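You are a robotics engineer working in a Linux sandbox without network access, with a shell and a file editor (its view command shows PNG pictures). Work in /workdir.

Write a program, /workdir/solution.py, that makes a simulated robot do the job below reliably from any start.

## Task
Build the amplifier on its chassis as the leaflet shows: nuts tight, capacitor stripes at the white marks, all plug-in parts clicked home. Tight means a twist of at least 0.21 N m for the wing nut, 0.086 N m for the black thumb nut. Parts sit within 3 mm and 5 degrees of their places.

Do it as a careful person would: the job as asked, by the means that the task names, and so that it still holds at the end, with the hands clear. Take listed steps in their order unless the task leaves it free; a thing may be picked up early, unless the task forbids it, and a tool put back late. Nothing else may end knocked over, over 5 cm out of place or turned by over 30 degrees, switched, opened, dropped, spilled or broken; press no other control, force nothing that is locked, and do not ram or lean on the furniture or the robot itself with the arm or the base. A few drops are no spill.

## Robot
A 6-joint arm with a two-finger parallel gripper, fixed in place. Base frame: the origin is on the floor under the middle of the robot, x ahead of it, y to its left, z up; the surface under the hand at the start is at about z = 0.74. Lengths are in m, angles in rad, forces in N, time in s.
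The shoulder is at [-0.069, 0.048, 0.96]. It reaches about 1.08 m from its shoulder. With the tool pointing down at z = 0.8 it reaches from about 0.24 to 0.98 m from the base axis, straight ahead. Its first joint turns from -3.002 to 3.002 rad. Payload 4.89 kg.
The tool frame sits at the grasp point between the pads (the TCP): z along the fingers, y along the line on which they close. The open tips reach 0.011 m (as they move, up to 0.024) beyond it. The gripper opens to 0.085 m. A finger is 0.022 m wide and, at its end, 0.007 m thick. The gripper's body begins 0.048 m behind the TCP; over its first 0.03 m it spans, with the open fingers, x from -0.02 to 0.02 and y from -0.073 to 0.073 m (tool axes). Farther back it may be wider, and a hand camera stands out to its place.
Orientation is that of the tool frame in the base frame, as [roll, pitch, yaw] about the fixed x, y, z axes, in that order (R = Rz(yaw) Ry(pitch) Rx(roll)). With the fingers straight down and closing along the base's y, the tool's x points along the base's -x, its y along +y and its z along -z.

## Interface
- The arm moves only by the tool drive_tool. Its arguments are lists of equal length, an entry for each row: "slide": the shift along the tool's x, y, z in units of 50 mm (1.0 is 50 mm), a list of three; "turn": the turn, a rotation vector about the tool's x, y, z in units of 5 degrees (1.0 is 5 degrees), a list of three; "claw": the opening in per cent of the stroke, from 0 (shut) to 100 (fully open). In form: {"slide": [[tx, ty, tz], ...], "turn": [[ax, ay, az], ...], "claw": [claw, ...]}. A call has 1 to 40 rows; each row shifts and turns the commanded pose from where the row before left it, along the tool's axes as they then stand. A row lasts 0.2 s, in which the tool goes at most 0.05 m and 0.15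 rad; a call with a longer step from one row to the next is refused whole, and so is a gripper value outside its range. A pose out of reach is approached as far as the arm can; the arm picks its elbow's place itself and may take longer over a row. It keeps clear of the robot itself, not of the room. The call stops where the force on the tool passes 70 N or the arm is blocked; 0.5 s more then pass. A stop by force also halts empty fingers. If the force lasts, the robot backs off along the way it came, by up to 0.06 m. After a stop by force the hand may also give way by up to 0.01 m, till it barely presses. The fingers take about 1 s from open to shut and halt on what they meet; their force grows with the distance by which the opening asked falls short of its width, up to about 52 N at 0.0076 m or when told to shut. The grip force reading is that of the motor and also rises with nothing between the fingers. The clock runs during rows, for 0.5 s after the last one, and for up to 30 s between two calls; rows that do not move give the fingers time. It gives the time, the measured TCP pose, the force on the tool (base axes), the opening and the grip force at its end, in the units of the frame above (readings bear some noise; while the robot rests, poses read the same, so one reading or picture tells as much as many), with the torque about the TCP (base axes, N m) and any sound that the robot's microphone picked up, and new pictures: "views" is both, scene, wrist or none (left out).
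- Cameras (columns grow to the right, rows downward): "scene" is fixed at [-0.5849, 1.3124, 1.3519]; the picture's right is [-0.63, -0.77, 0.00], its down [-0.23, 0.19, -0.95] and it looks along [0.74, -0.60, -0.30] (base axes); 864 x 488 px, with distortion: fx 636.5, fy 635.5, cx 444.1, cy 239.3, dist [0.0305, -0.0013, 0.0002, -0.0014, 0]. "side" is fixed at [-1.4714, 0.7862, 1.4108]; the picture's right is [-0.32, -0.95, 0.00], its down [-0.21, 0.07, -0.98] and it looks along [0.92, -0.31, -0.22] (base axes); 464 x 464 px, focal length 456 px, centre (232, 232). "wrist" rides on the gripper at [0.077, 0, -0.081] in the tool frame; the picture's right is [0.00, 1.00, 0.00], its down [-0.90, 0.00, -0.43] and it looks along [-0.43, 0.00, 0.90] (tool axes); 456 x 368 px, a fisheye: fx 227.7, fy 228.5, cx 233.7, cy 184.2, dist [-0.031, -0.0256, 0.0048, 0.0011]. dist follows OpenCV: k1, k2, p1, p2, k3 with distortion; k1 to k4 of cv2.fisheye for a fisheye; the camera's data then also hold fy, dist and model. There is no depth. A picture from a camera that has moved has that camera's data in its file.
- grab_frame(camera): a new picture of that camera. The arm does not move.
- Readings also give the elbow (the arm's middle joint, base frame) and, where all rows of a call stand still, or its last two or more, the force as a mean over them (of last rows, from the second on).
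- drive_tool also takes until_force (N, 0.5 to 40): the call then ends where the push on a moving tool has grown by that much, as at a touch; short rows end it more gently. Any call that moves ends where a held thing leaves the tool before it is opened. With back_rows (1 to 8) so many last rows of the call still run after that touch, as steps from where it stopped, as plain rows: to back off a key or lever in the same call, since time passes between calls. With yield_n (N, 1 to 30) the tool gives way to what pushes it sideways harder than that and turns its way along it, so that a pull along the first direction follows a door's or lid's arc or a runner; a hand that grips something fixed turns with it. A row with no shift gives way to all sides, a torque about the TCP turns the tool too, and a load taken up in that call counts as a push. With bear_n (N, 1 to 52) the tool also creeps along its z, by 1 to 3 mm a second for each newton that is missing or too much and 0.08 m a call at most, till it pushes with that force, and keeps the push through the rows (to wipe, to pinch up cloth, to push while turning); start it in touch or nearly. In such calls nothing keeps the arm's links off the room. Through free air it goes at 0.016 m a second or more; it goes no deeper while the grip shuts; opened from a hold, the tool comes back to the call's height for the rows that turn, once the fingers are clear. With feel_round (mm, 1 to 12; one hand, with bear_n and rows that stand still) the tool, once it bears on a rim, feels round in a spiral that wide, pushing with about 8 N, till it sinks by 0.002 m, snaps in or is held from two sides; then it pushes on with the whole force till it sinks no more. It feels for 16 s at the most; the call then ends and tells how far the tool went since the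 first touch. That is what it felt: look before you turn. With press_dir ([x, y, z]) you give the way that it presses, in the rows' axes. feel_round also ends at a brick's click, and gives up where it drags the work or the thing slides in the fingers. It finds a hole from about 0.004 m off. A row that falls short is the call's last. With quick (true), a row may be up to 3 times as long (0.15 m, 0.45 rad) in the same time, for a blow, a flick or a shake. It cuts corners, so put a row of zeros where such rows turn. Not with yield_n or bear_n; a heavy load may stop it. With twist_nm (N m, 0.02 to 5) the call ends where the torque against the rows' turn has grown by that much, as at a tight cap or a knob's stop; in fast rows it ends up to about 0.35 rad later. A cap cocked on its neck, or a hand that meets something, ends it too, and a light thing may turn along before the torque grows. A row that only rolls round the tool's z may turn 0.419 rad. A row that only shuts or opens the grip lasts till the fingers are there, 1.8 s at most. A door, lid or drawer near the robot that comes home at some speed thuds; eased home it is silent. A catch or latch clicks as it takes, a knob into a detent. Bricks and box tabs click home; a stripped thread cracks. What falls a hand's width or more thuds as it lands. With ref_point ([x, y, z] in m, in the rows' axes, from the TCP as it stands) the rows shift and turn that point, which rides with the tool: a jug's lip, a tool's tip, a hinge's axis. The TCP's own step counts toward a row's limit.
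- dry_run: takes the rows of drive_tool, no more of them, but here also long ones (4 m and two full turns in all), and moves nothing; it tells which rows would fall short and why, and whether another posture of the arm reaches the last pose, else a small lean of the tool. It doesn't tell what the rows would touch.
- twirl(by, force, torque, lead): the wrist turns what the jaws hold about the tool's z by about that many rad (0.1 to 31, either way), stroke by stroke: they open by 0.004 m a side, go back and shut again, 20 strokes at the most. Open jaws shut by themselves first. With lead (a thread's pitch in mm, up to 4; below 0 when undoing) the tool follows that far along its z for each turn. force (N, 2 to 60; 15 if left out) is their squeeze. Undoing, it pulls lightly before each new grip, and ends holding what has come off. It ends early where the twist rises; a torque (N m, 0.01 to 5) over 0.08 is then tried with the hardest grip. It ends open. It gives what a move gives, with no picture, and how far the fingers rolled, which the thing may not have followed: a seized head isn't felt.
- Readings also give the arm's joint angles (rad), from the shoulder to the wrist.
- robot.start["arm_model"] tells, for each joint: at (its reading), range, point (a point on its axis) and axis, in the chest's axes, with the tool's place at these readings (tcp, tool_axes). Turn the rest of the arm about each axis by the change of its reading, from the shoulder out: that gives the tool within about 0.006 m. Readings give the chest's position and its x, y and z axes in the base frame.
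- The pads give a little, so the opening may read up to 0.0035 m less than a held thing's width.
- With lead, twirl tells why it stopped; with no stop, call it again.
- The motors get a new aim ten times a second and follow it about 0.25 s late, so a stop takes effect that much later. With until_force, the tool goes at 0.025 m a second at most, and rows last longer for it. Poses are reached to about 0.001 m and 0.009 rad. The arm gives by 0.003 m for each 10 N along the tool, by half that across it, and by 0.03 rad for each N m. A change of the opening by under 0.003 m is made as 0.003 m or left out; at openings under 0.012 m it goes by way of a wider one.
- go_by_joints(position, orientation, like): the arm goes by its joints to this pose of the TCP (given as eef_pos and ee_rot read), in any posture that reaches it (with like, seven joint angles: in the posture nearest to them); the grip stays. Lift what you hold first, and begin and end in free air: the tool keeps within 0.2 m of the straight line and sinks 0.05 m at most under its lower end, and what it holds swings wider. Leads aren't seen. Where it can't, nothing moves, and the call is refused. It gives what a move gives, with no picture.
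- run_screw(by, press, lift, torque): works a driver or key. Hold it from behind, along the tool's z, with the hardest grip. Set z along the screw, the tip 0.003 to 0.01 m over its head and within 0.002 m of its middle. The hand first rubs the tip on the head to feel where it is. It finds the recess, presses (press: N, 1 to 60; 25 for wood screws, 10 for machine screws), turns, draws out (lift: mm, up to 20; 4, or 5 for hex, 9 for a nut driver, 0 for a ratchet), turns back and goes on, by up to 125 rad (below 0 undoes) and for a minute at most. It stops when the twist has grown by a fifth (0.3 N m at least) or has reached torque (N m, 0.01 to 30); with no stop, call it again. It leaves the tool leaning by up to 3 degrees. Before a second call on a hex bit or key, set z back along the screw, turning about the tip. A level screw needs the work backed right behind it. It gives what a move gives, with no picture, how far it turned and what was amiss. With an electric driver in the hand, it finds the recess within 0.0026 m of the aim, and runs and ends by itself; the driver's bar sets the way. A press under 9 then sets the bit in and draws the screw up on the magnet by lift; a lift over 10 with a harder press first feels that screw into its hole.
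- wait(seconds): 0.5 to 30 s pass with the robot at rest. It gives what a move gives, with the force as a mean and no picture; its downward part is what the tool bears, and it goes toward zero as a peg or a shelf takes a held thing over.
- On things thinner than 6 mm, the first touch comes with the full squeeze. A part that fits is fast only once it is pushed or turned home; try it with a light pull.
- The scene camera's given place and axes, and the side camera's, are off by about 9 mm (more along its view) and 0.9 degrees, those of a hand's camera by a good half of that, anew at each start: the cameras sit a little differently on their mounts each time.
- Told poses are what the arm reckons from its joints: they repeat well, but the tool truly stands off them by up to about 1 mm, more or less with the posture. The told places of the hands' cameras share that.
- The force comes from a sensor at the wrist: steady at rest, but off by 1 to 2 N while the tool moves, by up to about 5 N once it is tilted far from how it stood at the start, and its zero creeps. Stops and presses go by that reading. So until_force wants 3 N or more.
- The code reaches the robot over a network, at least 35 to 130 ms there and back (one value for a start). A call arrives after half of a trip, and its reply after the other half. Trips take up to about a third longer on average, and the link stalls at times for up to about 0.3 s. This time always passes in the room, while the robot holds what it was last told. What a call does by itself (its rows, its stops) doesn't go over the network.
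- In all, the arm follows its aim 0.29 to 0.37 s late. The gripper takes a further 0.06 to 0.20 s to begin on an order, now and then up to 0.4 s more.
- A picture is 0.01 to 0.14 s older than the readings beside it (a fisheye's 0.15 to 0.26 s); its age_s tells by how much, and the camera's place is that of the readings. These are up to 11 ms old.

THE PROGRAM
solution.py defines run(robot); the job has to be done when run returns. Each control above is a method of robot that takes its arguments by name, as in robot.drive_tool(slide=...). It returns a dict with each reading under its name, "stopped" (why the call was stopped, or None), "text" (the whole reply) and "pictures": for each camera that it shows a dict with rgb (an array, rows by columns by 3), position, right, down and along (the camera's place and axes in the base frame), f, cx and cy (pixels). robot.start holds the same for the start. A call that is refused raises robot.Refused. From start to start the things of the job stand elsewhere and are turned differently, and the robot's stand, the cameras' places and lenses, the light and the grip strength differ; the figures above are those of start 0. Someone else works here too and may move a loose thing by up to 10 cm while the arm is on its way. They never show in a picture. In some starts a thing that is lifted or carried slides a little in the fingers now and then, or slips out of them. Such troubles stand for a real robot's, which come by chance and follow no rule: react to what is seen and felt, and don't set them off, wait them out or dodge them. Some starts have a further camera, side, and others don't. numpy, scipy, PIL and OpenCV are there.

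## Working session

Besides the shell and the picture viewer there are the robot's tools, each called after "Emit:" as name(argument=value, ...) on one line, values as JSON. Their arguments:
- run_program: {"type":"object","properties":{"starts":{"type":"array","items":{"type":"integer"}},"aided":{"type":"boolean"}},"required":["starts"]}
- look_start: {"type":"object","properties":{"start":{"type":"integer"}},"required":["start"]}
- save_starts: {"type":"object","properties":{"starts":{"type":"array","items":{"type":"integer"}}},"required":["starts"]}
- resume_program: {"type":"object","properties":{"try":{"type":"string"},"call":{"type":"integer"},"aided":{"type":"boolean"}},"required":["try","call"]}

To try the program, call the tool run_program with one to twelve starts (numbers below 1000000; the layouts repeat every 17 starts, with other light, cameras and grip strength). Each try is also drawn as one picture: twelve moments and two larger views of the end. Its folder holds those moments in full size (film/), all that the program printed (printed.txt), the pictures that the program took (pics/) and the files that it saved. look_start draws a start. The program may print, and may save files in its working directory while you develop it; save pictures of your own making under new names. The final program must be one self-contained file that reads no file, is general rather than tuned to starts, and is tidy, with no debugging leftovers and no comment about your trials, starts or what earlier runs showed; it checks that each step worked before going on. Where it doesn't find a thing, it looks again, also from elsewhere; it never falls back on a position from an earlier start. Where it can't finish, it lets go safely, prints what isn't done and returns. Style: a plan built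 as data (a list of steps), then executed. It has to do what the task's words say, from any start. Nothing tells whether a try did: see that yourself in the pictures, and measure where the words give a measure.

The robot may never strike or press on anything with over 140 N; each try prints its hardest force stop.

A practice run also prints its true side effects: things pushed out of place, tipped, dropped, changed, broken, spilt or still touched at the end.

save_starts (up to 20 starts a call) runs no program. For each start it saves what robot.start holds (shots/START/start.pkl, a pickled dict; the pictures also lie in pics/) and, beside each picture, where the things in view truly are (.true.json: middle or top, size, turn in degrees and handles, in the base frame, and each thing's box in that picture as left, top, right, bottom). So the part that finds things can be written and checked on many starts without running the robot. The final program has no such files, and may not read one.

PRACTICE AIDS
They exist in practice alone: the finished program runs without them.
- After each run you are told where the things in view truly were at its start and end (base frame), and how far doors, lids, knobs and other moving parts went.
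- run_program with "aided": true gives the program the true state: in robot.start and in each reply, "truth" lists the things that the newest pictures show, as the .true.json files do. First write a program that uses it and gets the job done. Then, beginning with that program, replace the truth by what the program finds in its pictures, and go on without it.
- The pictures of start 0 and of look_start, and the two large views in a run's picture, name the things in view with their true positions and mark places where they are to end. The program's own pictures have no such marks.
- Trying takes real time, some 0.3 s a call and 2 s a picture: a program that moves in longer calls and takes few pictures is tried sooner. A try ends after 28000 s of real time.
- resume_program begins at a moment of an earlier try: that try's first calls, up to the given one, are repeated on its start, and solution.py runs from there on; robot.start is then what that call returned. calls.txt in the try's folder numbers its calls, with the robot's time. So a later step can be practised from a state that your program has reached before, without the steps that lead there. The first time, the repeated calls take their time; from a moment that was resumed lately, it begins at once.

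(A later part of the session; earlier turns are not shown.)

Emit:
resume_program(try="048_start84", call=584, aided=true)

```text
start 84: the program ran to its end; ended at 2122 s after 364 calls; force stops 0; side effects: none; picture: runs/049_start84/film.png
truly, at the start (base frame, m): rubber pad middle [0.464, 0.327, 0.762], turned -92.0 degrees; ring transformer middle [0.383, -0.145, 0.755], turned -94.0 degrees; clamp disc middle [0.55, 0.324, 0.762], turned -92.0 degrees; green main board middle [0.812, -0.285, 0.753], turned 175.0 degrees; wing nut middle [0.674, 0.129, 0.746], turned 108.0 degrees; black thumb nut middle [0.296, 0.348, 0.748], turned 165.0 degrees; black thumb nut middle [0.624, 0.277, 0.75], turned -118.0 degrees; white ceramic fuse middle [0.477, -0.469, 0.753], turned -83.0 degrees; white ceramic fuse middle [0.509, -0.465, 0.753], turned -83.0 degrees; yellow fuse cover middle [0.718, -0.477, 0.749], turned -133.0 degrees; blue relay middle [0.682, 0.204, 0.746], turned 138.0 degrees; striped capacitor middle [0.397, -0.306, 0.752], turned -23.0 degrees; striped capacitor middle [0.611, -0.282, 0.752], turned 16.0 degrees; red amplifier card middle [0.408, 0.017, 0.747], turned -111.0 degrees; red amplifier card middle [0.675, -0.158, 0.747], turned -6.0 degrees; blue control board middle [0.509, -0.377, 0.755], turned -26.0 degrees
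truly, at the end (base frame, m): rubber pad middle [0.539, 0.118, 0.75], turned -166.0 degrees; ring transformer middle [0.539, 0.119, 0.767], turned -71.0 degrees; clamp disc middle [0.539, 0.119, 0.784], turned -107.0 degrees; green main board middle [0.812, -0.285, 0.753], turned 175.0 degrees; wing nut middle [0.653, 0.313, 0.746], turned -61.0 degrees; black thumb nut middle [0.296, 0.348, 0.748], turned 165.0 degrees; black thumb nut middle [0.624, 0.277, 0.75], turned -118.0 degrees; yellow fuse cover middle [0.718, -0.477, 0.749], turned -133.0 degrees; blue relay middle [0.682, 0.204, 0.746], turned 138.0 degrees; striped capacitor middle [0.397, -0.306, 0.752], turned -23.0 degrees; striped capacitor middle [0.611, -0.282, 0.752], turned 16.0 degrees; red amplifier card middle [0.408, 0.017, 0.747], turned -111.0 degrees; red amplifier card middle [0.675, -0.158, 0.747], turned -6.0 degrees; blue control board middle [0.509, -0.377, 0.755], turned -26.0 degrees; grey ribbed knob middle [0.606, -0.403, 0.748], turned -157.0 degrees; grey ribbed knob middle [0.407, -0.435, 0.748], turned 113.0 degrees
8/0/0.7/0.01/None OK 0.0319
16/0/0.7/0.01/None the arm stopped: stopped in ro
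0/0/0.7/0.003/None OK 0.0312
8/15/0.7/0.01/None OK 0.0319
8/45/0.7/0.01/None the arm stopped: stopped in ro
12/0/0.7/0.003/None OK 0.0315
16/45/0.7/0.003/None the fingers did not close on t
8/15/0.7/0.003/None the fingers did not close on t
8/0/-0.5/0.003/None the fingers did not close on t
8/0/0.7/0.003/60 OK 0.0319
upright
8/0/0.7/0.003/68 OK 0.0315
upright
12/0/0.7/0.003/60 OK 0.0319
upright
odd [-0.    0.83 -0.56]
```

```bash
cd /workdir; grep -v "sink\|hover" runs/049_start84/log.txt | cut -c1-170
```

```text
590  examine wing nut->wing nut merit 0.93 at [-230.7, 58.1, 6.1] moved [-0.1, 0.1, 0.9] z [-0.3, 1.0, -0.0]  | true wing nut d[-0.3, 0.5, 0.2] tilt 90
590 TRIAL 8 0 12 0.7 0.01 None goal z [-0.28  0.96 -0.  ]
590  take cost 0.02 lean 8/8 w32 tip [0.5, -3.5, 12.0]
617  examine wing nut->wing nut merit 0.77 at [-230.7, 58.3, 6.1] moved [-0.0, -0.3, -0.1] z [-0.3, 1.0, 0.0]  | true wing nut d[-0.2, 0.4, 0.2] tilt 90
617 TRIAL 16 0 12 0.7 0.01 None goal z [-0.28  0.96  0.  ]
617  take cost 0.03 lean 16/16 w32 tip [0.0, -0.3, 12.0]
634   stop: stopped in row 4: the held thing left the tool; the commande [1.0, -0.5, -0.7] 0.0209
641  examine wing nut->wing nut merit 0.74 at [-228.8, 62.2, 6.1] moved [3.8, -2.0, 0.0] z [-0.3, 1.0, -0.0]  | true wing nut d[-0.3, 0.6, 0.2] tilt 90
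641 TRIAL 0 0 12 0.7 0.003 None goal z [-0.28  0.96 -0.  ]
641  take cost 0.02 lean 0/0 w32 tip [1.9, -6.5, 12.0]
669  examine wing nut->wing nut merit 0.75 at [-228.7, 62.6, 6.1] moved [0.2, 0.3, -0.8] z [-0.3, 1.0, -0.0]  | true wing nut d[0.1, 0.5, 0.2] tilt 90
669 TRIAL 8 15 5 0.7 0.01 None goal z [-0.28  0.96 -0.  ]
669  take cost 0.03 lean 17/17 w32 tip [0.1, -0.7, 5.0]
694  examine wing nut->wing nut merit 0.74 at [-229.5, 62.8, 6.1] moved [-0.1, 0.2, -0.7] z [-0.3, 1.0, -0.0]  | true wing nut d[0.4, 0.2, 0.2] tilt 90
694 TRIAL 8 45 5 0.7 0.01 None goal z [-0.28  0.96 -0.  ]
694  take cost 0.10 lean 46/46 w32 tip [-0.6, 4.2, 5.0]
703   stop: stopped in row 4: the held thing left the tool; the commande [1.5, 0.5, -1.3] 0.0217
710  examine wing nut->wing nut merit 0.85 at [-228.7, 107.4, 6.1] moved [44.5, -0.9, 0.0] z [-0.3, 1.0, 0.0]  | true wing nut d[-0.0, 0.3, 0.2] tilt 90
710 TRIAL 12 0 12 0.7 0.003 None goal z [-0.28  0.96  0.  ]
710  take cost 0.02 lean 12/12 w32 tip [0.1, -1.9, 12.0]
737  examine wing nut->wing nut merit 0.65 at [-228.8, 107.8, 5.5] moved [0.1, 0.1, -1.0] z [-0.3, 1.0, 0.0]  | true wing nut d[0.4, 0.4, -0.4] tilt 90
737 TRIAL 16 45 5 0.7 0.003 None goal z [-0.29  0.96  0.01]
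737  take cost 0.10 lean 47/47 w32 tip [-0.1, 8.1, 5.1]
752  examine wing nut->wing nut merit 0.82 at [-228.7, 106.8, 6.1] moved [-1.1, 0.0, 0.6] z [-0.3, 1.0, 0.0]  | true wing nut d[0.3, 0.3, 0.2] tilt 90
752 TRIAL 8 15 10 0.7 0.003 None goal z [-0.28  0.96  0.  ]
752  take cost 0.02 lean 17/17 w32 tip [0.1, -0.7, 10.0]
758   stop: stopped in row 1: the held thing left the tool; the commande [1.5, -0.1, 0.4] 0.0277
767  examine wing nut->wing nut merit 0.66 at [-229.5, 106.3, 5.3] moved [-0.4, 0.7, -0.8] z [-0.3, 1.0, 0.0]  | true wing nut d[-0.1, 1.1, -0.6] tilt 90
767 TRIAL 8 0 12 -0.5 0.003 None goal z [-0.28  0.96  0.02]
767  take cost 0.01 lean 8/8 w32 tip [0.2, -1.6, 12.0]
773   stop: stopped in row 1: the held thing left the tool; the commande [0.8, -0.5, -0.2] 0.03
782  examine wing nut->wing nut merit 0.69 at [-229.9, 103.9, 6.1] moved [-2.3, 0.5, 0.8] z [-0.3, 1.0, -0.0]  | true wing nut d[0.5, 0.5, 0.2] tilt 90
782 TRIAL 8 0 14 0.7 0.003 60 goal z [-0.07  0.5   0.87]
782  take cost 0.22 lean 8/60 w32 tip [0.5, -3.5, 14.0]
810  examine wing nut->wing nut merit 0.51 at [-306.0, 117.3, 7.9] moved [1.6, 5.6, -2.5] z [0.0, 0.0, 1.0]  | true wing nut d[0.1, 0.6, 0.0] tilt 0
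810  take cost -0.63 lean 15/60 w32 tip [0.0, 2.6, 7.7]
838  examine wing nut->wing nut merit 0.72 at [-306.6, 117.2, 6.1] moved [-2.2, 1.4, -1.2] z [-0.3, 1.0, -0.0]  | true wing nut d[0.1, 0.1, 0.2] tilt 90
838 TRIAL 8 0 14 0.7 0.003 68 goal z [-0.05  0.37  0.93]
838  take cost 0.46 lean 8/68 w32 tip [0.5, -3.5, 14.0]
866  examine wing nut->wing nut merit 0.57 at [-308.9, 120.1, 7.9] moved [0.4, 3.9, -2.1] z [0.0, -0.0, 1.0]  | true wing nut d[-0.0, 0.5, 0.0] tilt 0
866  take cost -0.63 lean 15/60 w32 tip [0.0, 2.6, 7.7]
894  examine wing nut->wing nut merit 0.73 at [-311.1, 121.5, 6.1] moved [1.9, 0.7, -1.0] z [0.3, 1.0, -0.0]  | true wing nut d[0.4, 0.7, 0.2] tilt 90
894 TRIAL 12 0 14 0.7 0.003 60 goal z [0.03 0.5  0.87]
894  take cost 0.21 lean 12/60 w32 tip [-0.1, -1.9, 14.0]
921  examine wing nut->wing nut merit 0.62 at [-315.9, 118.3, 7.9] moved [-0.6, 5.2, -2.2] z [-0.0, 0.0, 1.0]  | true wing nut d[0.1, 0.4, 0.0] tilt 0
921  take cost -0.67 lean 60/15 w32 tip [0.0, -4.7, 10.8]
948  examine wing nut->wing nut merit 0.98 at [-312.8, 113.3, 5.9] moved [-5.0, -2.3, -2.8] z [-0.0, 0.8, -0.6]  | true wing nut d[0.2, 0.4, -0.0] tilt 124
```

```bash
cd /workdir && wc -l src/p*.py && cat src/p00*.py src/p05*.py src/p10*.py src/p20*.py
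```

```text
    88 src/p00_head.py
    49 src/p05_hand.py
   173 src/p10_solid.py
   289 src/p20_fit.py
   171 src/p30_models.py
   159 src/p40_arm.py
   298 src/p50_find.py
   336 src/p60_world.py
    66 src/p70_pilot.py
   330 src/p75_scout.py
   180 src/p80_handler.py
   251 src/p90_job.py
  2390 total
"""Builds the stereo amplifier on its chassis, in the order of its leaflet.

Every part has a small solid model. The models are fitted to the hand camera's pictures to find
the parts, and they serve to plan grips and ways that are free. The job is the list PLAN.
"""
import itertools
import math
from dataclasses import dataclass

import cv2
import numpy as np
from scipy.spatial.transform import Rotation

MM = 0.001
DEG = math.pi / 180
X, Y, Z = np.eye(3)
BENCH_HEIGHT = 0.74
HIGH = 1.06


class Setback(Exception):
    """Something went otherwise than planned. Another attempt may mend it."""


class Impasse(Exception):
    """Something went wrong that another attempt would only make worse."""


# ---------------------------------------------------------------- poses (4 x 4 matrices)

def shift(x=0.0, y=0.0, z=0.0):
    pose = np.eye(4)
    pose[:3, 3] = x, y, z
    return pose


def turn(vector):
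    pose = np.eye(4)
    pose[:3, :3] = Rotation.from_rotvec(vector).as_matrix()
    return pose


def nudge(six):
    """The pose for a shift (three numbers) and a rotation vector (three more)."""
    return shift(*six[:3]) @ turn(six[3:])


def as_six(pose):
    return np.r_[pose[:3, 3], Rotation.from_matrix(pose[:3, :3]).as_rotvec()]


def inverse(pose):
    back = np.eye(4)
    back[:3, :3] = pose[:3, :3].T
    back[:3, 3] = -pose[:3, 3] @ pose[:3, :3]
    return back


def carry(pose, points):
    return np.asarray(points) @ pose[:3, :3].T + pose[:3, 3]


def place_of(pose):
    return pose[:3, 3]


def turned_about(pose, point, vector):
    return shift(*point) @ turn(vector) @ shift(*-np.asarray(point)) @ pose


def heading(vector):
    return math.atan2(vector[1], vector[0])


def length(vector):
    return float(np.linalg.norm(vector))


def lengths(vectors):
    return np.sqrt(np.einsum('...k,...k->...', vectors, vectors))


def unit(vectors):
    return vectors / np.maximum(lengths(vectors), 1e-12)[..., None]


def wrapped(angle):
    return (angle + math.pi) % math.tau - math.pi
# ---------------------------------------------------------------- the gripper's shape

STROKE = 0.085
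FINGER_LINK = 0.05715
CAMERA_IN_TOOL = shift(0.0774, 0.0, -0.0814) @ turn(-25.5 * DEG * Y) @ turn(90 * DEG * Z)


def link_angle(gap):
    return math.asin(gap / 2 / FINGER_LINK - 0.096)


def tip_depth(gap):
    """How far the finger tips reach beyond the TCP at this opening."""
    return 0.011 + FINGER_LINK * (math.cos(link_angle(gap)) - math.cos(link_angle(STROKE)))


def finger_solids(gap):
    tip, half = tip_depth(gap) / MM, gap / 2 / MM
    return [Solid('hand', size, span, (0, side * (half + size[1] / 2)))
            for side in (-1, 1)
            for size, span in (((22, 7.5), (tip - 38, tip)), ((16, 13), (tip - 38, tip - 14)),
                               ((28, 32), (tip - 80, tip - 40)))]


def finger_points(gap):
    """Points on both fingers' skin, and the room that each of them wants."""
    tip, half = tip_depth(gap) / MM, gap / 2 / MM
    points = []
    for back, wide, thick, room, count in (
            (0, 11, 7.5, 0.4, 7), (2, 11, 7.5, 0.4, 3), (4, 11, 7.5, 0.4, 3), (6, 11, 8, 0.4, 3),
            (9, 11, 9, 0.6, 5), (14, 11, 13, 0.8, 5), (22, 11, 13, 1, 3), (30, 11, 14, 1, 3),
            (40, 14, 31, 1, 5), (52, 19, 33, 3, 3), (68, 19, 36, 3, 3)):
        points += [(x * wide, side * (half + y * thick), tip - back, room)
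                   for x in np.linspace(-1, 1, count) for side in (-1, 1)
                   for y in ((0, 0.33, 0.67, 1) if back in (0, 40) else (0, 1))]
    return np.array(points) * MM


# Balls (x, y, z, radius) that hold the gripper's body and the camera, with room to spare.
HAND_BALLS = np.array([(0, y, -68, 25) for y in (-45, -22, 0, 22, 45)]
                      + [(0, 0, z, 44) for z in (-105, -135, -165, -195)]
                      + [(84, 0, -92, 25), (58, 0, -106, 20), (-30, 0, -95, 26)]) * MM


def finger_balls(gap):
    """Balls that hold the fingers on their way through the air."""
    tip, half = tip_depth(gap) / MM, gap / 2 / MM
    return np.array([(0, side * (half + out), tip - back, radius) for side in (-1, 1) for back, out, radius
                     in ((4, 4, 16), (22, 7, 18), (48, 16, 27), (72, 18, 29))]) * MM
# ---------------------------------------------------------------- solid models

# Colour under neutral light, and how far highlights may stray from it.
PAINTS = {
    'bench': ((182, 156, 118), 8), 'hand': ((40, 37, 33), 15), 'wood': ((140, 108, 72), 7),
    'chassis': ((96, 105, 111), 14), 'brass': ((110, 92, 42), 20), 'steel': ((148, 146, 140), 42),
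    'black': ((48, 45, 41), 13), 'white': ((196, 190, 176), 22), 'grey': ((118, 114, 108), 20),
    'green': ((45, 96, 57), 11), 'blue': ((55, 82, 136), 26), 'navy': ((54, 51, 53), 17),
    'red': ((122, 48, 41), 19), 'yellow': ((192, 156, 55), 22), 'orange': ((165, 88, 40), 18),
    'fins': ((126, 124, 118), 36), 'gold': ((160, 130, 55), 12), 'paper': ((205, 200, 192), 15),
}
PAINT_NAMES = list(PAINTS)
COLOURS = np.array([colour for colour, _ in PAINTS.values()], float)
GLOSS = np.array([gloss for _, gloss in PAINTS.values()], float)
BENCH, HAND, WOOD, BLACK = (PAINT_NAMES.index(name) for name in ('bench', 'hand', 'wood', 'black'))


class Circle:
    def __init__(self, radius):
        self.radius = radius
        self.corners = radius * np.array([[math.cos(a), math.sin(a)]
                                          for a in np.arange(12) * math.tau / 12])

    def crossing(self, start, ways):
        """Where rays enter and leave, with the normal and the number of the side at the entry."""
        a, b = np.maximum((ways ** 2).sum(1), 1e-12), ways @ start
        square = b * b - a * (start @ start - self.radius ** 2)
        root = np.sqrt(np.maximum(square, 0))
        enter = np.where(square > 0, (-b - root) / a, 1e3)
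        leave = np.where(square > 0, (-b + root) / a, -1e3)
        normal = (start + ways * enter[:, None]) / self.radius
        return enter, leave, normal, np.zeros(len(ways), int)

    def rim(self, spacing):
        count = max(8, int(math.tau * self.radius / spacing))
        angles = (np.arange(count) + 0.5) * math.tau / count
        out = np.c_[np.cos(angles), np.sin(angles)]
        return self.radius * out, out @ [[0, 1], [-1, 0]]

    def uprights(self, eye):
        spread = math.acos(min(1.0, self.radius / max(length(eye), 1e-9)))
        angles = heading(eye) + np.array([-spread, spread])
        return self.radius * np.c_[np.cos(angles), np.sin(angles)]

    def distance(self, points):
        return np.hypot(points[:, 0], points[:, 1]) - self.radius


class Polygon:
    """Convex, with its corners counter-clockwise."""

    def __init__(self, corners):
        self.corners = np.array(corners, float)
        self.sides = np.roll(self.corners, -1, 0) - self.corners
        self.normals = unit(self.sides) @ [[0, -1], [1, 0]]
        self.offsets = (self.normals * self.corners).sum(1)

    def crossing(self, start, ways):
        slope = ways @ self.normals.T
        t = (self.offsets - self.normals @ start) / np.where(np.abs(slope) < 1e-9, 1e-9, slope)
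        entries = np.where(slope <= -1e-9, t, -1e3)
        side = entries.argmax(1)
        return entries.max(1), np.where(slope > -1e-9, t, 1e3).min(1), self.normals[side], side

    def rim(self, spacing):
        points, ways = [], []
        for corner, side in zip(self.corners, self.sides):
            count = max(1, int(length(side) / spacing))
            points.append(corner + np.outer((np.arange(count) + 0.5) / count, side))
            ways.append(np.tile(unit(side), (count, 1)))
        return np.vstack(points), np.vstack(ways)

    def uprights(self, eye):
        return self.corners

    def distance(self, points):
        return (self.normals @ points.T - self.offsets[:, None]).max(0)


def outline(size):
    """From millimetres: a diameter, a rectangle's two sides, or a list of corners."""
    if np.ndim(size) == 0:
        return Circle(size * MM / 2)
    if np.ndim(size) == 1:
        return Polygon(np.array([[-1, -1], [1, -1], [1, 1], [-1, 1]]) * size * MM / 2)
    return Polygon(np.array(size) * MM)


class Solid:
    """An outline drawn out along one axis from span[0] to span[1] (mm), perhaps with a bore."""

    def __init__(self, paint, size, span, at=(0, 0), bore=None, axis=2, sharp=True):
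        self.paint = PAINT_NAMES.index(paint)
        self.outline = outline(size)
        self.bore = None if bore is None else outline(bore)
        self.low, self.high = span[0] * MM, span[1] * MM
        self.axes = np.roll(np.eye(3), 2 - axis, 0)
        self.origin = np.array([at[0], at[1], 0]) * MM
        self.sharp = sharp
        self.corners = self.outward(self.drawn_out(self.outline.corners, (self.low, self.high)))
        self.middle = (self.corners.min(0) + self.corners.max(0)) / 2
        self.radius = lengths(self.corners - self.middle).max() * 1.04

    @staticmethod
    def drawn_out(points, heights):
        return np.vstack([np.c_[points, np.full(len(points), h)] for h in heights])

    def inward(self, points):
        return points @ self.axes.T - self.origin

    def outward(self, points):
        return (points + self.origin) @ self.axes

    def cast(self, eye, ways):
        """For each ray: the depth of its hit (inf for none), the normal and the face's number."""
        start, ways = self.inward(eye), ways @ self.axes.T
        rise = np.where(np.abs(ways[:, 2]) < 1e-9, 1e-9, ways[:, 2])
        ends = np.array([(self.low - start[2]) / rise, (self.high - start[2]) / rise])
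        enter, leave, normal, side = self.outline.crossing(start[:2], ways[:, :2])
        on_end = ends.min(0) > enter
        depth, leave = np.maximum(enter, ends.min(0)), np.minimum(leave, ends.max(0))
        normal = np.where(on_end[:, None], np.outer(-np.sign(rise), Z), np.c_[normal, 0 * rise])
        face = np.where(on_end, 0, 2 + side)
        if self.bore is not None:
            first, last, _, _ = self.bore.crossing(start[:2], ways[:, :2])
            inside = (first <= depth) & (depth < last)
            depth, face = np.where(inside, last, depth), np.where(inside, 1, face)
            normal[inside] = 0
        return np.where((depth < leave) & (depth > 0), depth, np.inf), normal @ self.axes, face

    def edges(self, eye, spacing):
        """Points on the edges that may show from the eye, and the edges' directions."""
        points, ways = [], []
        for shape in filter(None, (self.outline, self.bore)):
            rim, along = shape.rim(spacing)
            points.append(self.drawn_out(rim, (self.low, self.high)))
            ways.append(self.drawn_out(along, (0, 0)))
        count = int((self.high - self.low) / spacing)
        if count:
            heights = self.low + (np.arange(count) + 0.5) / count * (self.high - self.low)
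            points.append(self.drawn_out(self.outline.uprights(self.inward(eye)[:2]), heights))
            ways.append(np.tile(Z, (len(points[-1]), 1)))
        return self.outward(np.vstack(points)), np.vstack(ways) @ self.axes

    def distance(self, points):
        local = self.inward(points)
        across = self.outline.distance(local[:, :2])
        if self.bore is not None:
            across = np.maximum(across, -self.bore.distance(local[:, :2]))
        along = np.maximum(self.low - local[:, 2], local[:, 2] - self.high)
        return (np.hypot(np.maximum(across, 0), np.maximum(along, 0))
                + np.minimum(np.maximum(across, along), 0))


def trace(scene, eye, ways):
    """Casts rays into a list of (solids, pose): depth, paint, face number and normal of each."""
    depth = np.full(len(ways), np.inf)
    paint, face = np.full(len(ways), BENCH), np.zeros(len(ways), int)
    normal = np.tile(Z, (len(ways), 1))
    number = 0
    for solids, pose in scene:
        start, local = carry(inverse(pose), eye), ways @ pose[:3, :3]
        for solid in solids:
            number += 16
            towards = solid.middle - start
            near = np.flatnonzero((local @ towards) ** 2 > towards @ towards - solid.radius ** 2)
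            if len(near):
                t, out, side = solid.cast(start, local[near])
                first = t < depth[near] - 1e-6
                hit = near[first]
                depth[hit], paint[hit], face[hit] = t[first], solid.paint, number + side[first]
                normal[hit] = out[first] @ pose[:3, :3].T
    return depth, paint, face, normal
# ---------------------------------------------------------------- pictures

class Lens:
    """What all pictures of the hand camera share: its told place on the tool, and its error."""

    def __init__(self):
        self.told_in_tool, self.readings = CAMERA_IN_TOOL, 0
        self.error = np.eye(4)

    def note(self, tool, told):
        """Averages the told place over the readings, which are noisy."""
        self.readings += 1
        offset = as_six(inverse(tool @ self.told_in_tool) @ told)
        self.told_in_tool = self.told_in_tool @ nudge(offset / self.readings)


class View:
    """A picture of the hand camera. earlier is a view from the same place to compare it with."""

    def __init__(self, picture, lens, gap):
        self.lens, self.gap = lens, gap
        self.raw = np.asarray(picture['rgb'])
        self.focal = np.array([picture['f'], picture.get('fy', picture['f'])])
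        self.centre = np.array([picture['cx'], picture['cy']])
        self.bend = np.r_[np.asarray(picture['dist'])[3::-1], 1.0]
        axes = np.array([picture[name] for name in ('right', 'down', 'along')], float).T
        self.told = shift(*picture['position'])
        self.told[:3, :3] = Rotation.from_matrix(axes).as_matrix()
        self.tint = self.bench_colour() / COLOURS[BENCH]
        self.images, self.paints, self.earlier = {}, None, None

    def bench_colour(self):
        """How the lit wood of the bench comes out in this picture."""
        colours = cv2.blur(self.raw, (3, 3))[:260:3, ::3].reshape(-1, 3) + 1.0
        red, green, blue = colours.T
        wood = colours[(red > 60) & (np.abs(green / red - 0.85) < 0.13)
                       & (np.abs(blue / green - 0.76) < 0.16)]
        if len(wood) < 100:
            return COLOURS[BENCH]
        return np.median(wood[wood[:, 0] > 0.9 * np.median(wood[:, 0])], axis=0)

    @property
    def pose(self):
        return self.told @ self.lens.error

    @property
    def tool(self):
        return self.told @ inverse(self.lens.told_in_tool)

    @property
    def eye(self):
        return place_of(self.pose)

    def image(self, scale=1):
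        """The picture in neutral light, smoothed for reading it at every scale-th pixel."""
        if scale not in self.images:
            sigma = math.hypot(0.45, 0.8 * math.sqrt(scale ** 2 - 1))
            self.images[scale] = cv2.GaussianBlur(np.float32(self.raw / self.tint), (0, 0), sigma)
        return self.images[scale]

    def project(self, local):
        radius = np.hypot(local[..., 0], local[..., 1])
        angle = np.arctan2(radius, local[..., 2])
        bent = angle * np.polyval(self.bend, np.minimum(angle, 1.4) ** 2) / np.maximum(radius, 1e-9)
        return self.centre + self.focal * local[..., :2] * bent[..., None]

    def pixels(self, points):
        return self.project(carry(inverse(self.pose), points))

    def rays(self, pixels):
        flat = (pixels - self.centre) / self.focal
        bent = angle = np.maximum(np.linalg.norm(flat, axis=-1, keepdims=True), 1e-9)
        for _ in range(6):
            angle = bent / np.polyval(self.bend, np.minimum(angle, 1.4) ** 2)
        return np.concatenate([flat / bent * np.sin(angle), np.cos(angle)], -1) @ self.pose[:3, :3].T

    def on_level(self, pixels, height):
        ways = self.rays(np.asarray(pixels, float))
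        return self.eye + ways * (height - self.eye[2]) / np.minimum(ways[..., 2:], -1e-3)

    def shows(self, pixels, margin=5):
        """Which pixels lie in the lens's circle and clear of the gripper's body."""
        rows, columns = self.raw.shape[:2]
        u, v = pixels[..., 0], pixels[..., 1]
        aside = np.abs(u - self.centre[0])
        return ((np.minimum(u, v) > margin) & (u < columns - margin) & (v < rows - 45 - margin)
                & (lengths(pixels - self.centre) < 0.96 * self.focal[0] - margin)
                & ((v < 268 - margin) | (aside < 1050 * self.gap - 5)))

    def sample(self, pixels, scale=1):
        grid = pixels.astype(np.float32)
        return cv2.remap(self.image(scale), grid[..., 0], grid[..., 1], cv2.INTER_CUBIC,
                         borderMode=cv2.BORDER_REPLICATE)


# ---------------------------------------------------------------- fitting models to pictures

TAPS = np.arange(-3.0, 3.1)
FINE_TAPS = np.arange(-4.75, 4.8, 0.5)
APART = np.abs(FINE_TAPS[:, None] - FINE_TAPS)
BLUR = np.exp(-0.5 * ((TAPS[:, None] - FINE_TAPS) / 0.8) ** 2)
BLUR /= BLUR.sum(1, keepdims=True)
GRAIN = np.eye(3 * len(TAPS)) * 3.0 ** 2
MIDDLING = np.tile(0.7 * COLOURS[BENCH], len(TAPS))
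ANYTHING = GRAIN + np.kron(BLUR @ np.exp(-APART / 25) @ BLUR.T, 55 ** 2 + np.eye(3) * 22 ** 2)


def appearance(scene, eye, ways):
    """The colour, paint and face that a scene shows along each of some rays."""
    _, paint, face, normal = trace(scene, eye, ways.reshape(-1, 3))
    colour = COLOURS[paint] * (0.68 + 0.32 * np.maximum(normal[:, 2:], 0))
    return colour.reshape(ways.shape), paint.reshape(ways.shape[:-1]), face.reshape(ways.shape[:-1])


def log_density(error, covariance):
    misfit = ((error @ np.linalg.inv(covariance)) * error).sum(-1)
    return (-0.5 * (8 + error.shape[-1]) * np.log1p(misfit / 8)
            - 0.5 * np.linalg.slogdet(covariance)[1][..., None])


def profile_odds(seen, colour, paint, face):
    """The log-likelihood of the colours seen across edges, given how a scene appears there."""
    alike = (face[:, :, None] == face[:, None, :]) * np.exp(-0.5 * (APART / 12) ** 2)
    cover = GRAIN + np.kron(BLUR @ alike @ BLUR.T, np.eye(3) * 7 ** 2)
    for change in (0.3 * colour, np.repeat(GLOSS[paint][..., None], 3, -1)):
        effect = np.einsum('tf,nfc->ntcf', BLUR, change).reshape(len(colour), len(GRAIN), -1)
        cover += effect @ alike @ effect.transpose(0, 2, 1)
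    return log_density(seen - (BLUR @ colour).reshape(len(colour), 1, -1), cover)


class Edges:
    """How well a view bears out a model's edges, for each shift across each of them.

    The colours across an edge are taken as a Gaussian process around the model's colours, which
    lets every face vary in shade and gloss. The evidence is its odds against an arbitrary picture
    and, if strict, also against the scene without the model.
    """

    def __init__(self, view, solids, pose, around=(), scale=1, reach=3, spacing=3.5, strict=False):
        self.view = view
        eye = view.eye
        step = spacing * scale * length(place_of(pose) - eye) / view.focal[0]
        found = [s.edges(carry(inverse(pose), eye), step) for s in solids if s.sharp]
        points, ways = np.vstack([f[0] for f in found]), np.vstack([f[1] for f in found])
        world = carry(pose, points)
        pixels = view.pixels(world)
        along = view.pixels(carry(pose, points + ways * MM)) - pixels
        across = unit(along) @ [[0, 1], [-1, 0]]
        scene = [(solids, pose), (finger_solids(view.gap), view.tool), *around]
        far = lengths(world - eye)
        keep = np.flatnonzero(view.shows(pixels) & (lengths(along) * far > 0.07))
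        keep = keep[trace(scene, eye, unit(world[keep] - eye))[0] > far[keep] - 0.3 * MM]
        taps = view.rays(pixels[keep, None] + across[keep, None] * FINE_TAPS[:, None] * scale)
        looks = [appearance(some, eye, taps) for some in (scene, scene[1:])[:1 + strict]]
        _, paint, face = looks[0]
        half = len(FINE_TAPS) // 2
        good = (face[:, half - 1] != face[:, half]) & ~(paint[:, 3:-3] == HAND).any(1)
        keep = keep[good]
        self.points, self.pixels, self.across = points[keep], pixels[keep], across[keep]
        self.shifts = np.arange(-reach, reach + 0.1, 0.5) * scale
        self.scale = scale
        self.evidence = np.zeros((0, len(self.shifts)))
        if len(keep):
            seen = self.profiles(reach)
            own, *rivals = (profile_odds(seen, *(part[good] for part in look)) for look in looks)
            self.evidence = own - np.max([log_density(seen - MIDDLING, ANYTHING), *rivals], 0)

    def profiles(self, reach):
        """The picture's colours across each edge point, for each shift."""
        offsets = np.arange(TAPS[0] - reach, TAPS[-1] + reach + 0.1, 0.5) * self.scale
        line = self.view.sample(self.pixels[:, None] + self.across[:, None] * offsets[:, None], self.scale)
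        windows = np.arange(len(self.shifts))[:, None] + 2 * np.arange(len(TAPS))
        return line[:, windows].reshape(len(line), len(self.shifts), -1)

    def support(self, shifts):
        """The bounded evidence of every edge point at these shifts (points along the last axis)."""
        index = np.rint((shifts - self.shifts[0]) / (0.5 * self.scale)).astype(int)
        index = np.clip(index, 0, len(self.shifts) - 1)
        return np.tanh(self.evidence / 8)[np.arange(len(self.evidence)), index]

    def score(self):
        return float(self.support(np.zeros(len(self.evidence))).sum() / (len(self.evidence) + 3))

    def best_slide(self):
        """The shift of the whole model in the picture that fits best, and its score."""
        steps = self.shifts[::2]
        slides = np.array([s for s in itertools.product(steps, steps) if length(s) <= steps[-1]])
        scores = self.support(slides @ self.across.T).sum(1) / (len(self.evidence) + 3)
        return slides[scores.argmax()], float(scores.max())

    def matches(self, predicted, slack):
        """The likeliest shift of each edge point near the predicted one, and its weight."""
        rows = np.arange(len(self.evidence))
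        pull = 0.5 * ((self.shifts - predicted[:, None]) / (slack * self.scale)) ** 2
        best = np.clip((self.evidence - pull).argmax(1), 1, len(self.shifts) - 2)
        before, peak, after = (self.evidence[rows, best + k] for k in (-1, 0, 1))
        bend = np.maximum(2 * peak - before - after, 1e-6)
        within = np.clip((after - before) / (2 * bend), -1, 1)
        weight = bend / (bend + 1.5) / (1 + np.exp(-np.clip(peak / 2, -20, 20)))
        return self.shifts[best] + within * 0.5 * self.scale, weight * (np.abs(within) < 1)

    def predicted(self, camera_from_model):
        moved = self.view.project(carry(camera_from_model, self.points)) - self.pixels
        return (moved * self.across).sum(1)


def settle(edge_sets, poses_for, leeway, values=None):
    """The values for which poses_for(values), one pose of the model in each view's camera frame,
    fits the edges best. leeway is how far each value is expected to lie from zero."""
    leeway = np.asarray(leeway, float)
    values = np.zeros(len(leeway)) if values is None else values

    def predict(trial):
        return [e.predicted(pose) for e, pose in zip(edge_sets, poses_for(trial))]

    scale = np.concatenate([np.full(len(e.points), e.scale) for e in edge_sets])
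    base = np.concatenate(predict(values))
    slopes = np.array([(np.concatenate(predict(values + 1e-5 * axis)) - base) / 1e-5
                       for axis in np.eye(len(values))]).T / scale[:, None]
    for slack in (2.0, 1.2, 0.8, 0.5, 0.4, 0.4):
        predicted = predict(values)
        found = [e.matches(p, slack) for e, p in zip(edge_sets, predicted)]
        error = (np.concatenate([f[0] for f in found]) - np.concatenate(predicted)) / scale
        weight = np.concatenate([f[1] for f in found]) / (1 + (error / slack) ** 2) / 0.6 ** 2
        normal = slopes.T @ (slopes * weight[:, None]) + np.diag(leeway ** -2)
        values = values + np.linalg.solve(normal, slopes.T @ (weight * error) - values / leeway ** 2)
    return values


def moved(pose, values, pivot, axes=np.eye(3)):
    """The pose, shifted and turned about a point by six values along some axes."""
    return shift(*axes @ values[:3]) @ turned_about(pose, pivot, axes @ values[3:])


def middle_of(solids):
    corners = np.vstack([solid.corners for solid in solids])
    return (corners.min(0) + corners.max(0)) / 2


ON_LEVEL = (0.01, 0.01, 1e-6, 1e-6, 1e-6, 0.3)
ASKEW = (0.01, 0.01, 0.004, 0.15, 0.15, 0.3)
COARSE_TO_FINE = ((2, 3), (1, 3), (1, 2))
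WIDE_TO_FINE = ((3, 4), *COARSE_TO_FINE)


def fit_pose(views, solids, pose, leeway=ON_LEVEL, around=(), stages=COARSE_TO_FINE, axes=np.eye(3),
             strict=False):
    """The pose near the given one that fits the views best, and its score from -1 to 1."""
    pivot, values = carry(pose, middle_of(solids)), np.zeros(6)

    def poses_for(trial):
        return [inverse(view.pose) @ moved(pose, trial, pivot, axes) for view in views]

    for scale, reach in stages:
        edges = [Edges(view, solids, moved(pose, values, pivot, axes), around, scale, reach,
                       strict=strict) for view in views]
        values = settle(edges, poses_for, leeway, values)
    support = np.concatenate([e.support(e.predicted(p)) for e, p in zip(edges, poses_for(values))])
    return moved(pose, values, pivot, axes), float(support.sum() / (len(support) + 3))


def slid_into_place(view, solids, pose, around=(), scale=2, reach=5):
    """The pose after the level shift that fits the view best, and its score."""
    slide, score = Edges(view, solids, pose, around, scale, reach, spacing=2.5).best_slide()
    middle = carry(pose, middle_of(solids))
    return shift(*view.on_level(view.pixels(middle) + slide, middle[2]) - middle) @ pose, score


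def fit_lens(lens, sightings):
    """Finds where the camera truly sits from (views, solids, pose) of things that stand still.

    Returns the things' poses.
    """
    poses = [pose for _, _, pose in sightings]
    leeway = [0.005] * 3 + [0.02] * 3 + [0.01, 0.01, 0.005, 1e-6, 1e-6, 0.1] * len(poses)
    pairs = [(k, view) for k, (views, _, _) in enumerate(sightings) for view in views]
    for scale, reach in ((2, 4), (1.5, 3), (1, 3), (1, 2)):
        def things(trial):
            return [moved(pose, trial[6 * k + 6:6 * k + 12], place_of(pose))
                    for k, pose in enumerate(poses)]

        def poses_for(trial):
            placed, error = things(trial), lens.error @ nudge(trial[:6])
            return [inverse(view.told @ error) @ placed[k] for k, view in pairs]

        values = settle([Edges(view, sightings[k][1], poses[k], (), scale, reach, spacing=5)
                         for k, view in pairs], poses_for, leeway)
        poses, lens.error = things(values), lens.error @ nudge(values[:6])
    return poses
```

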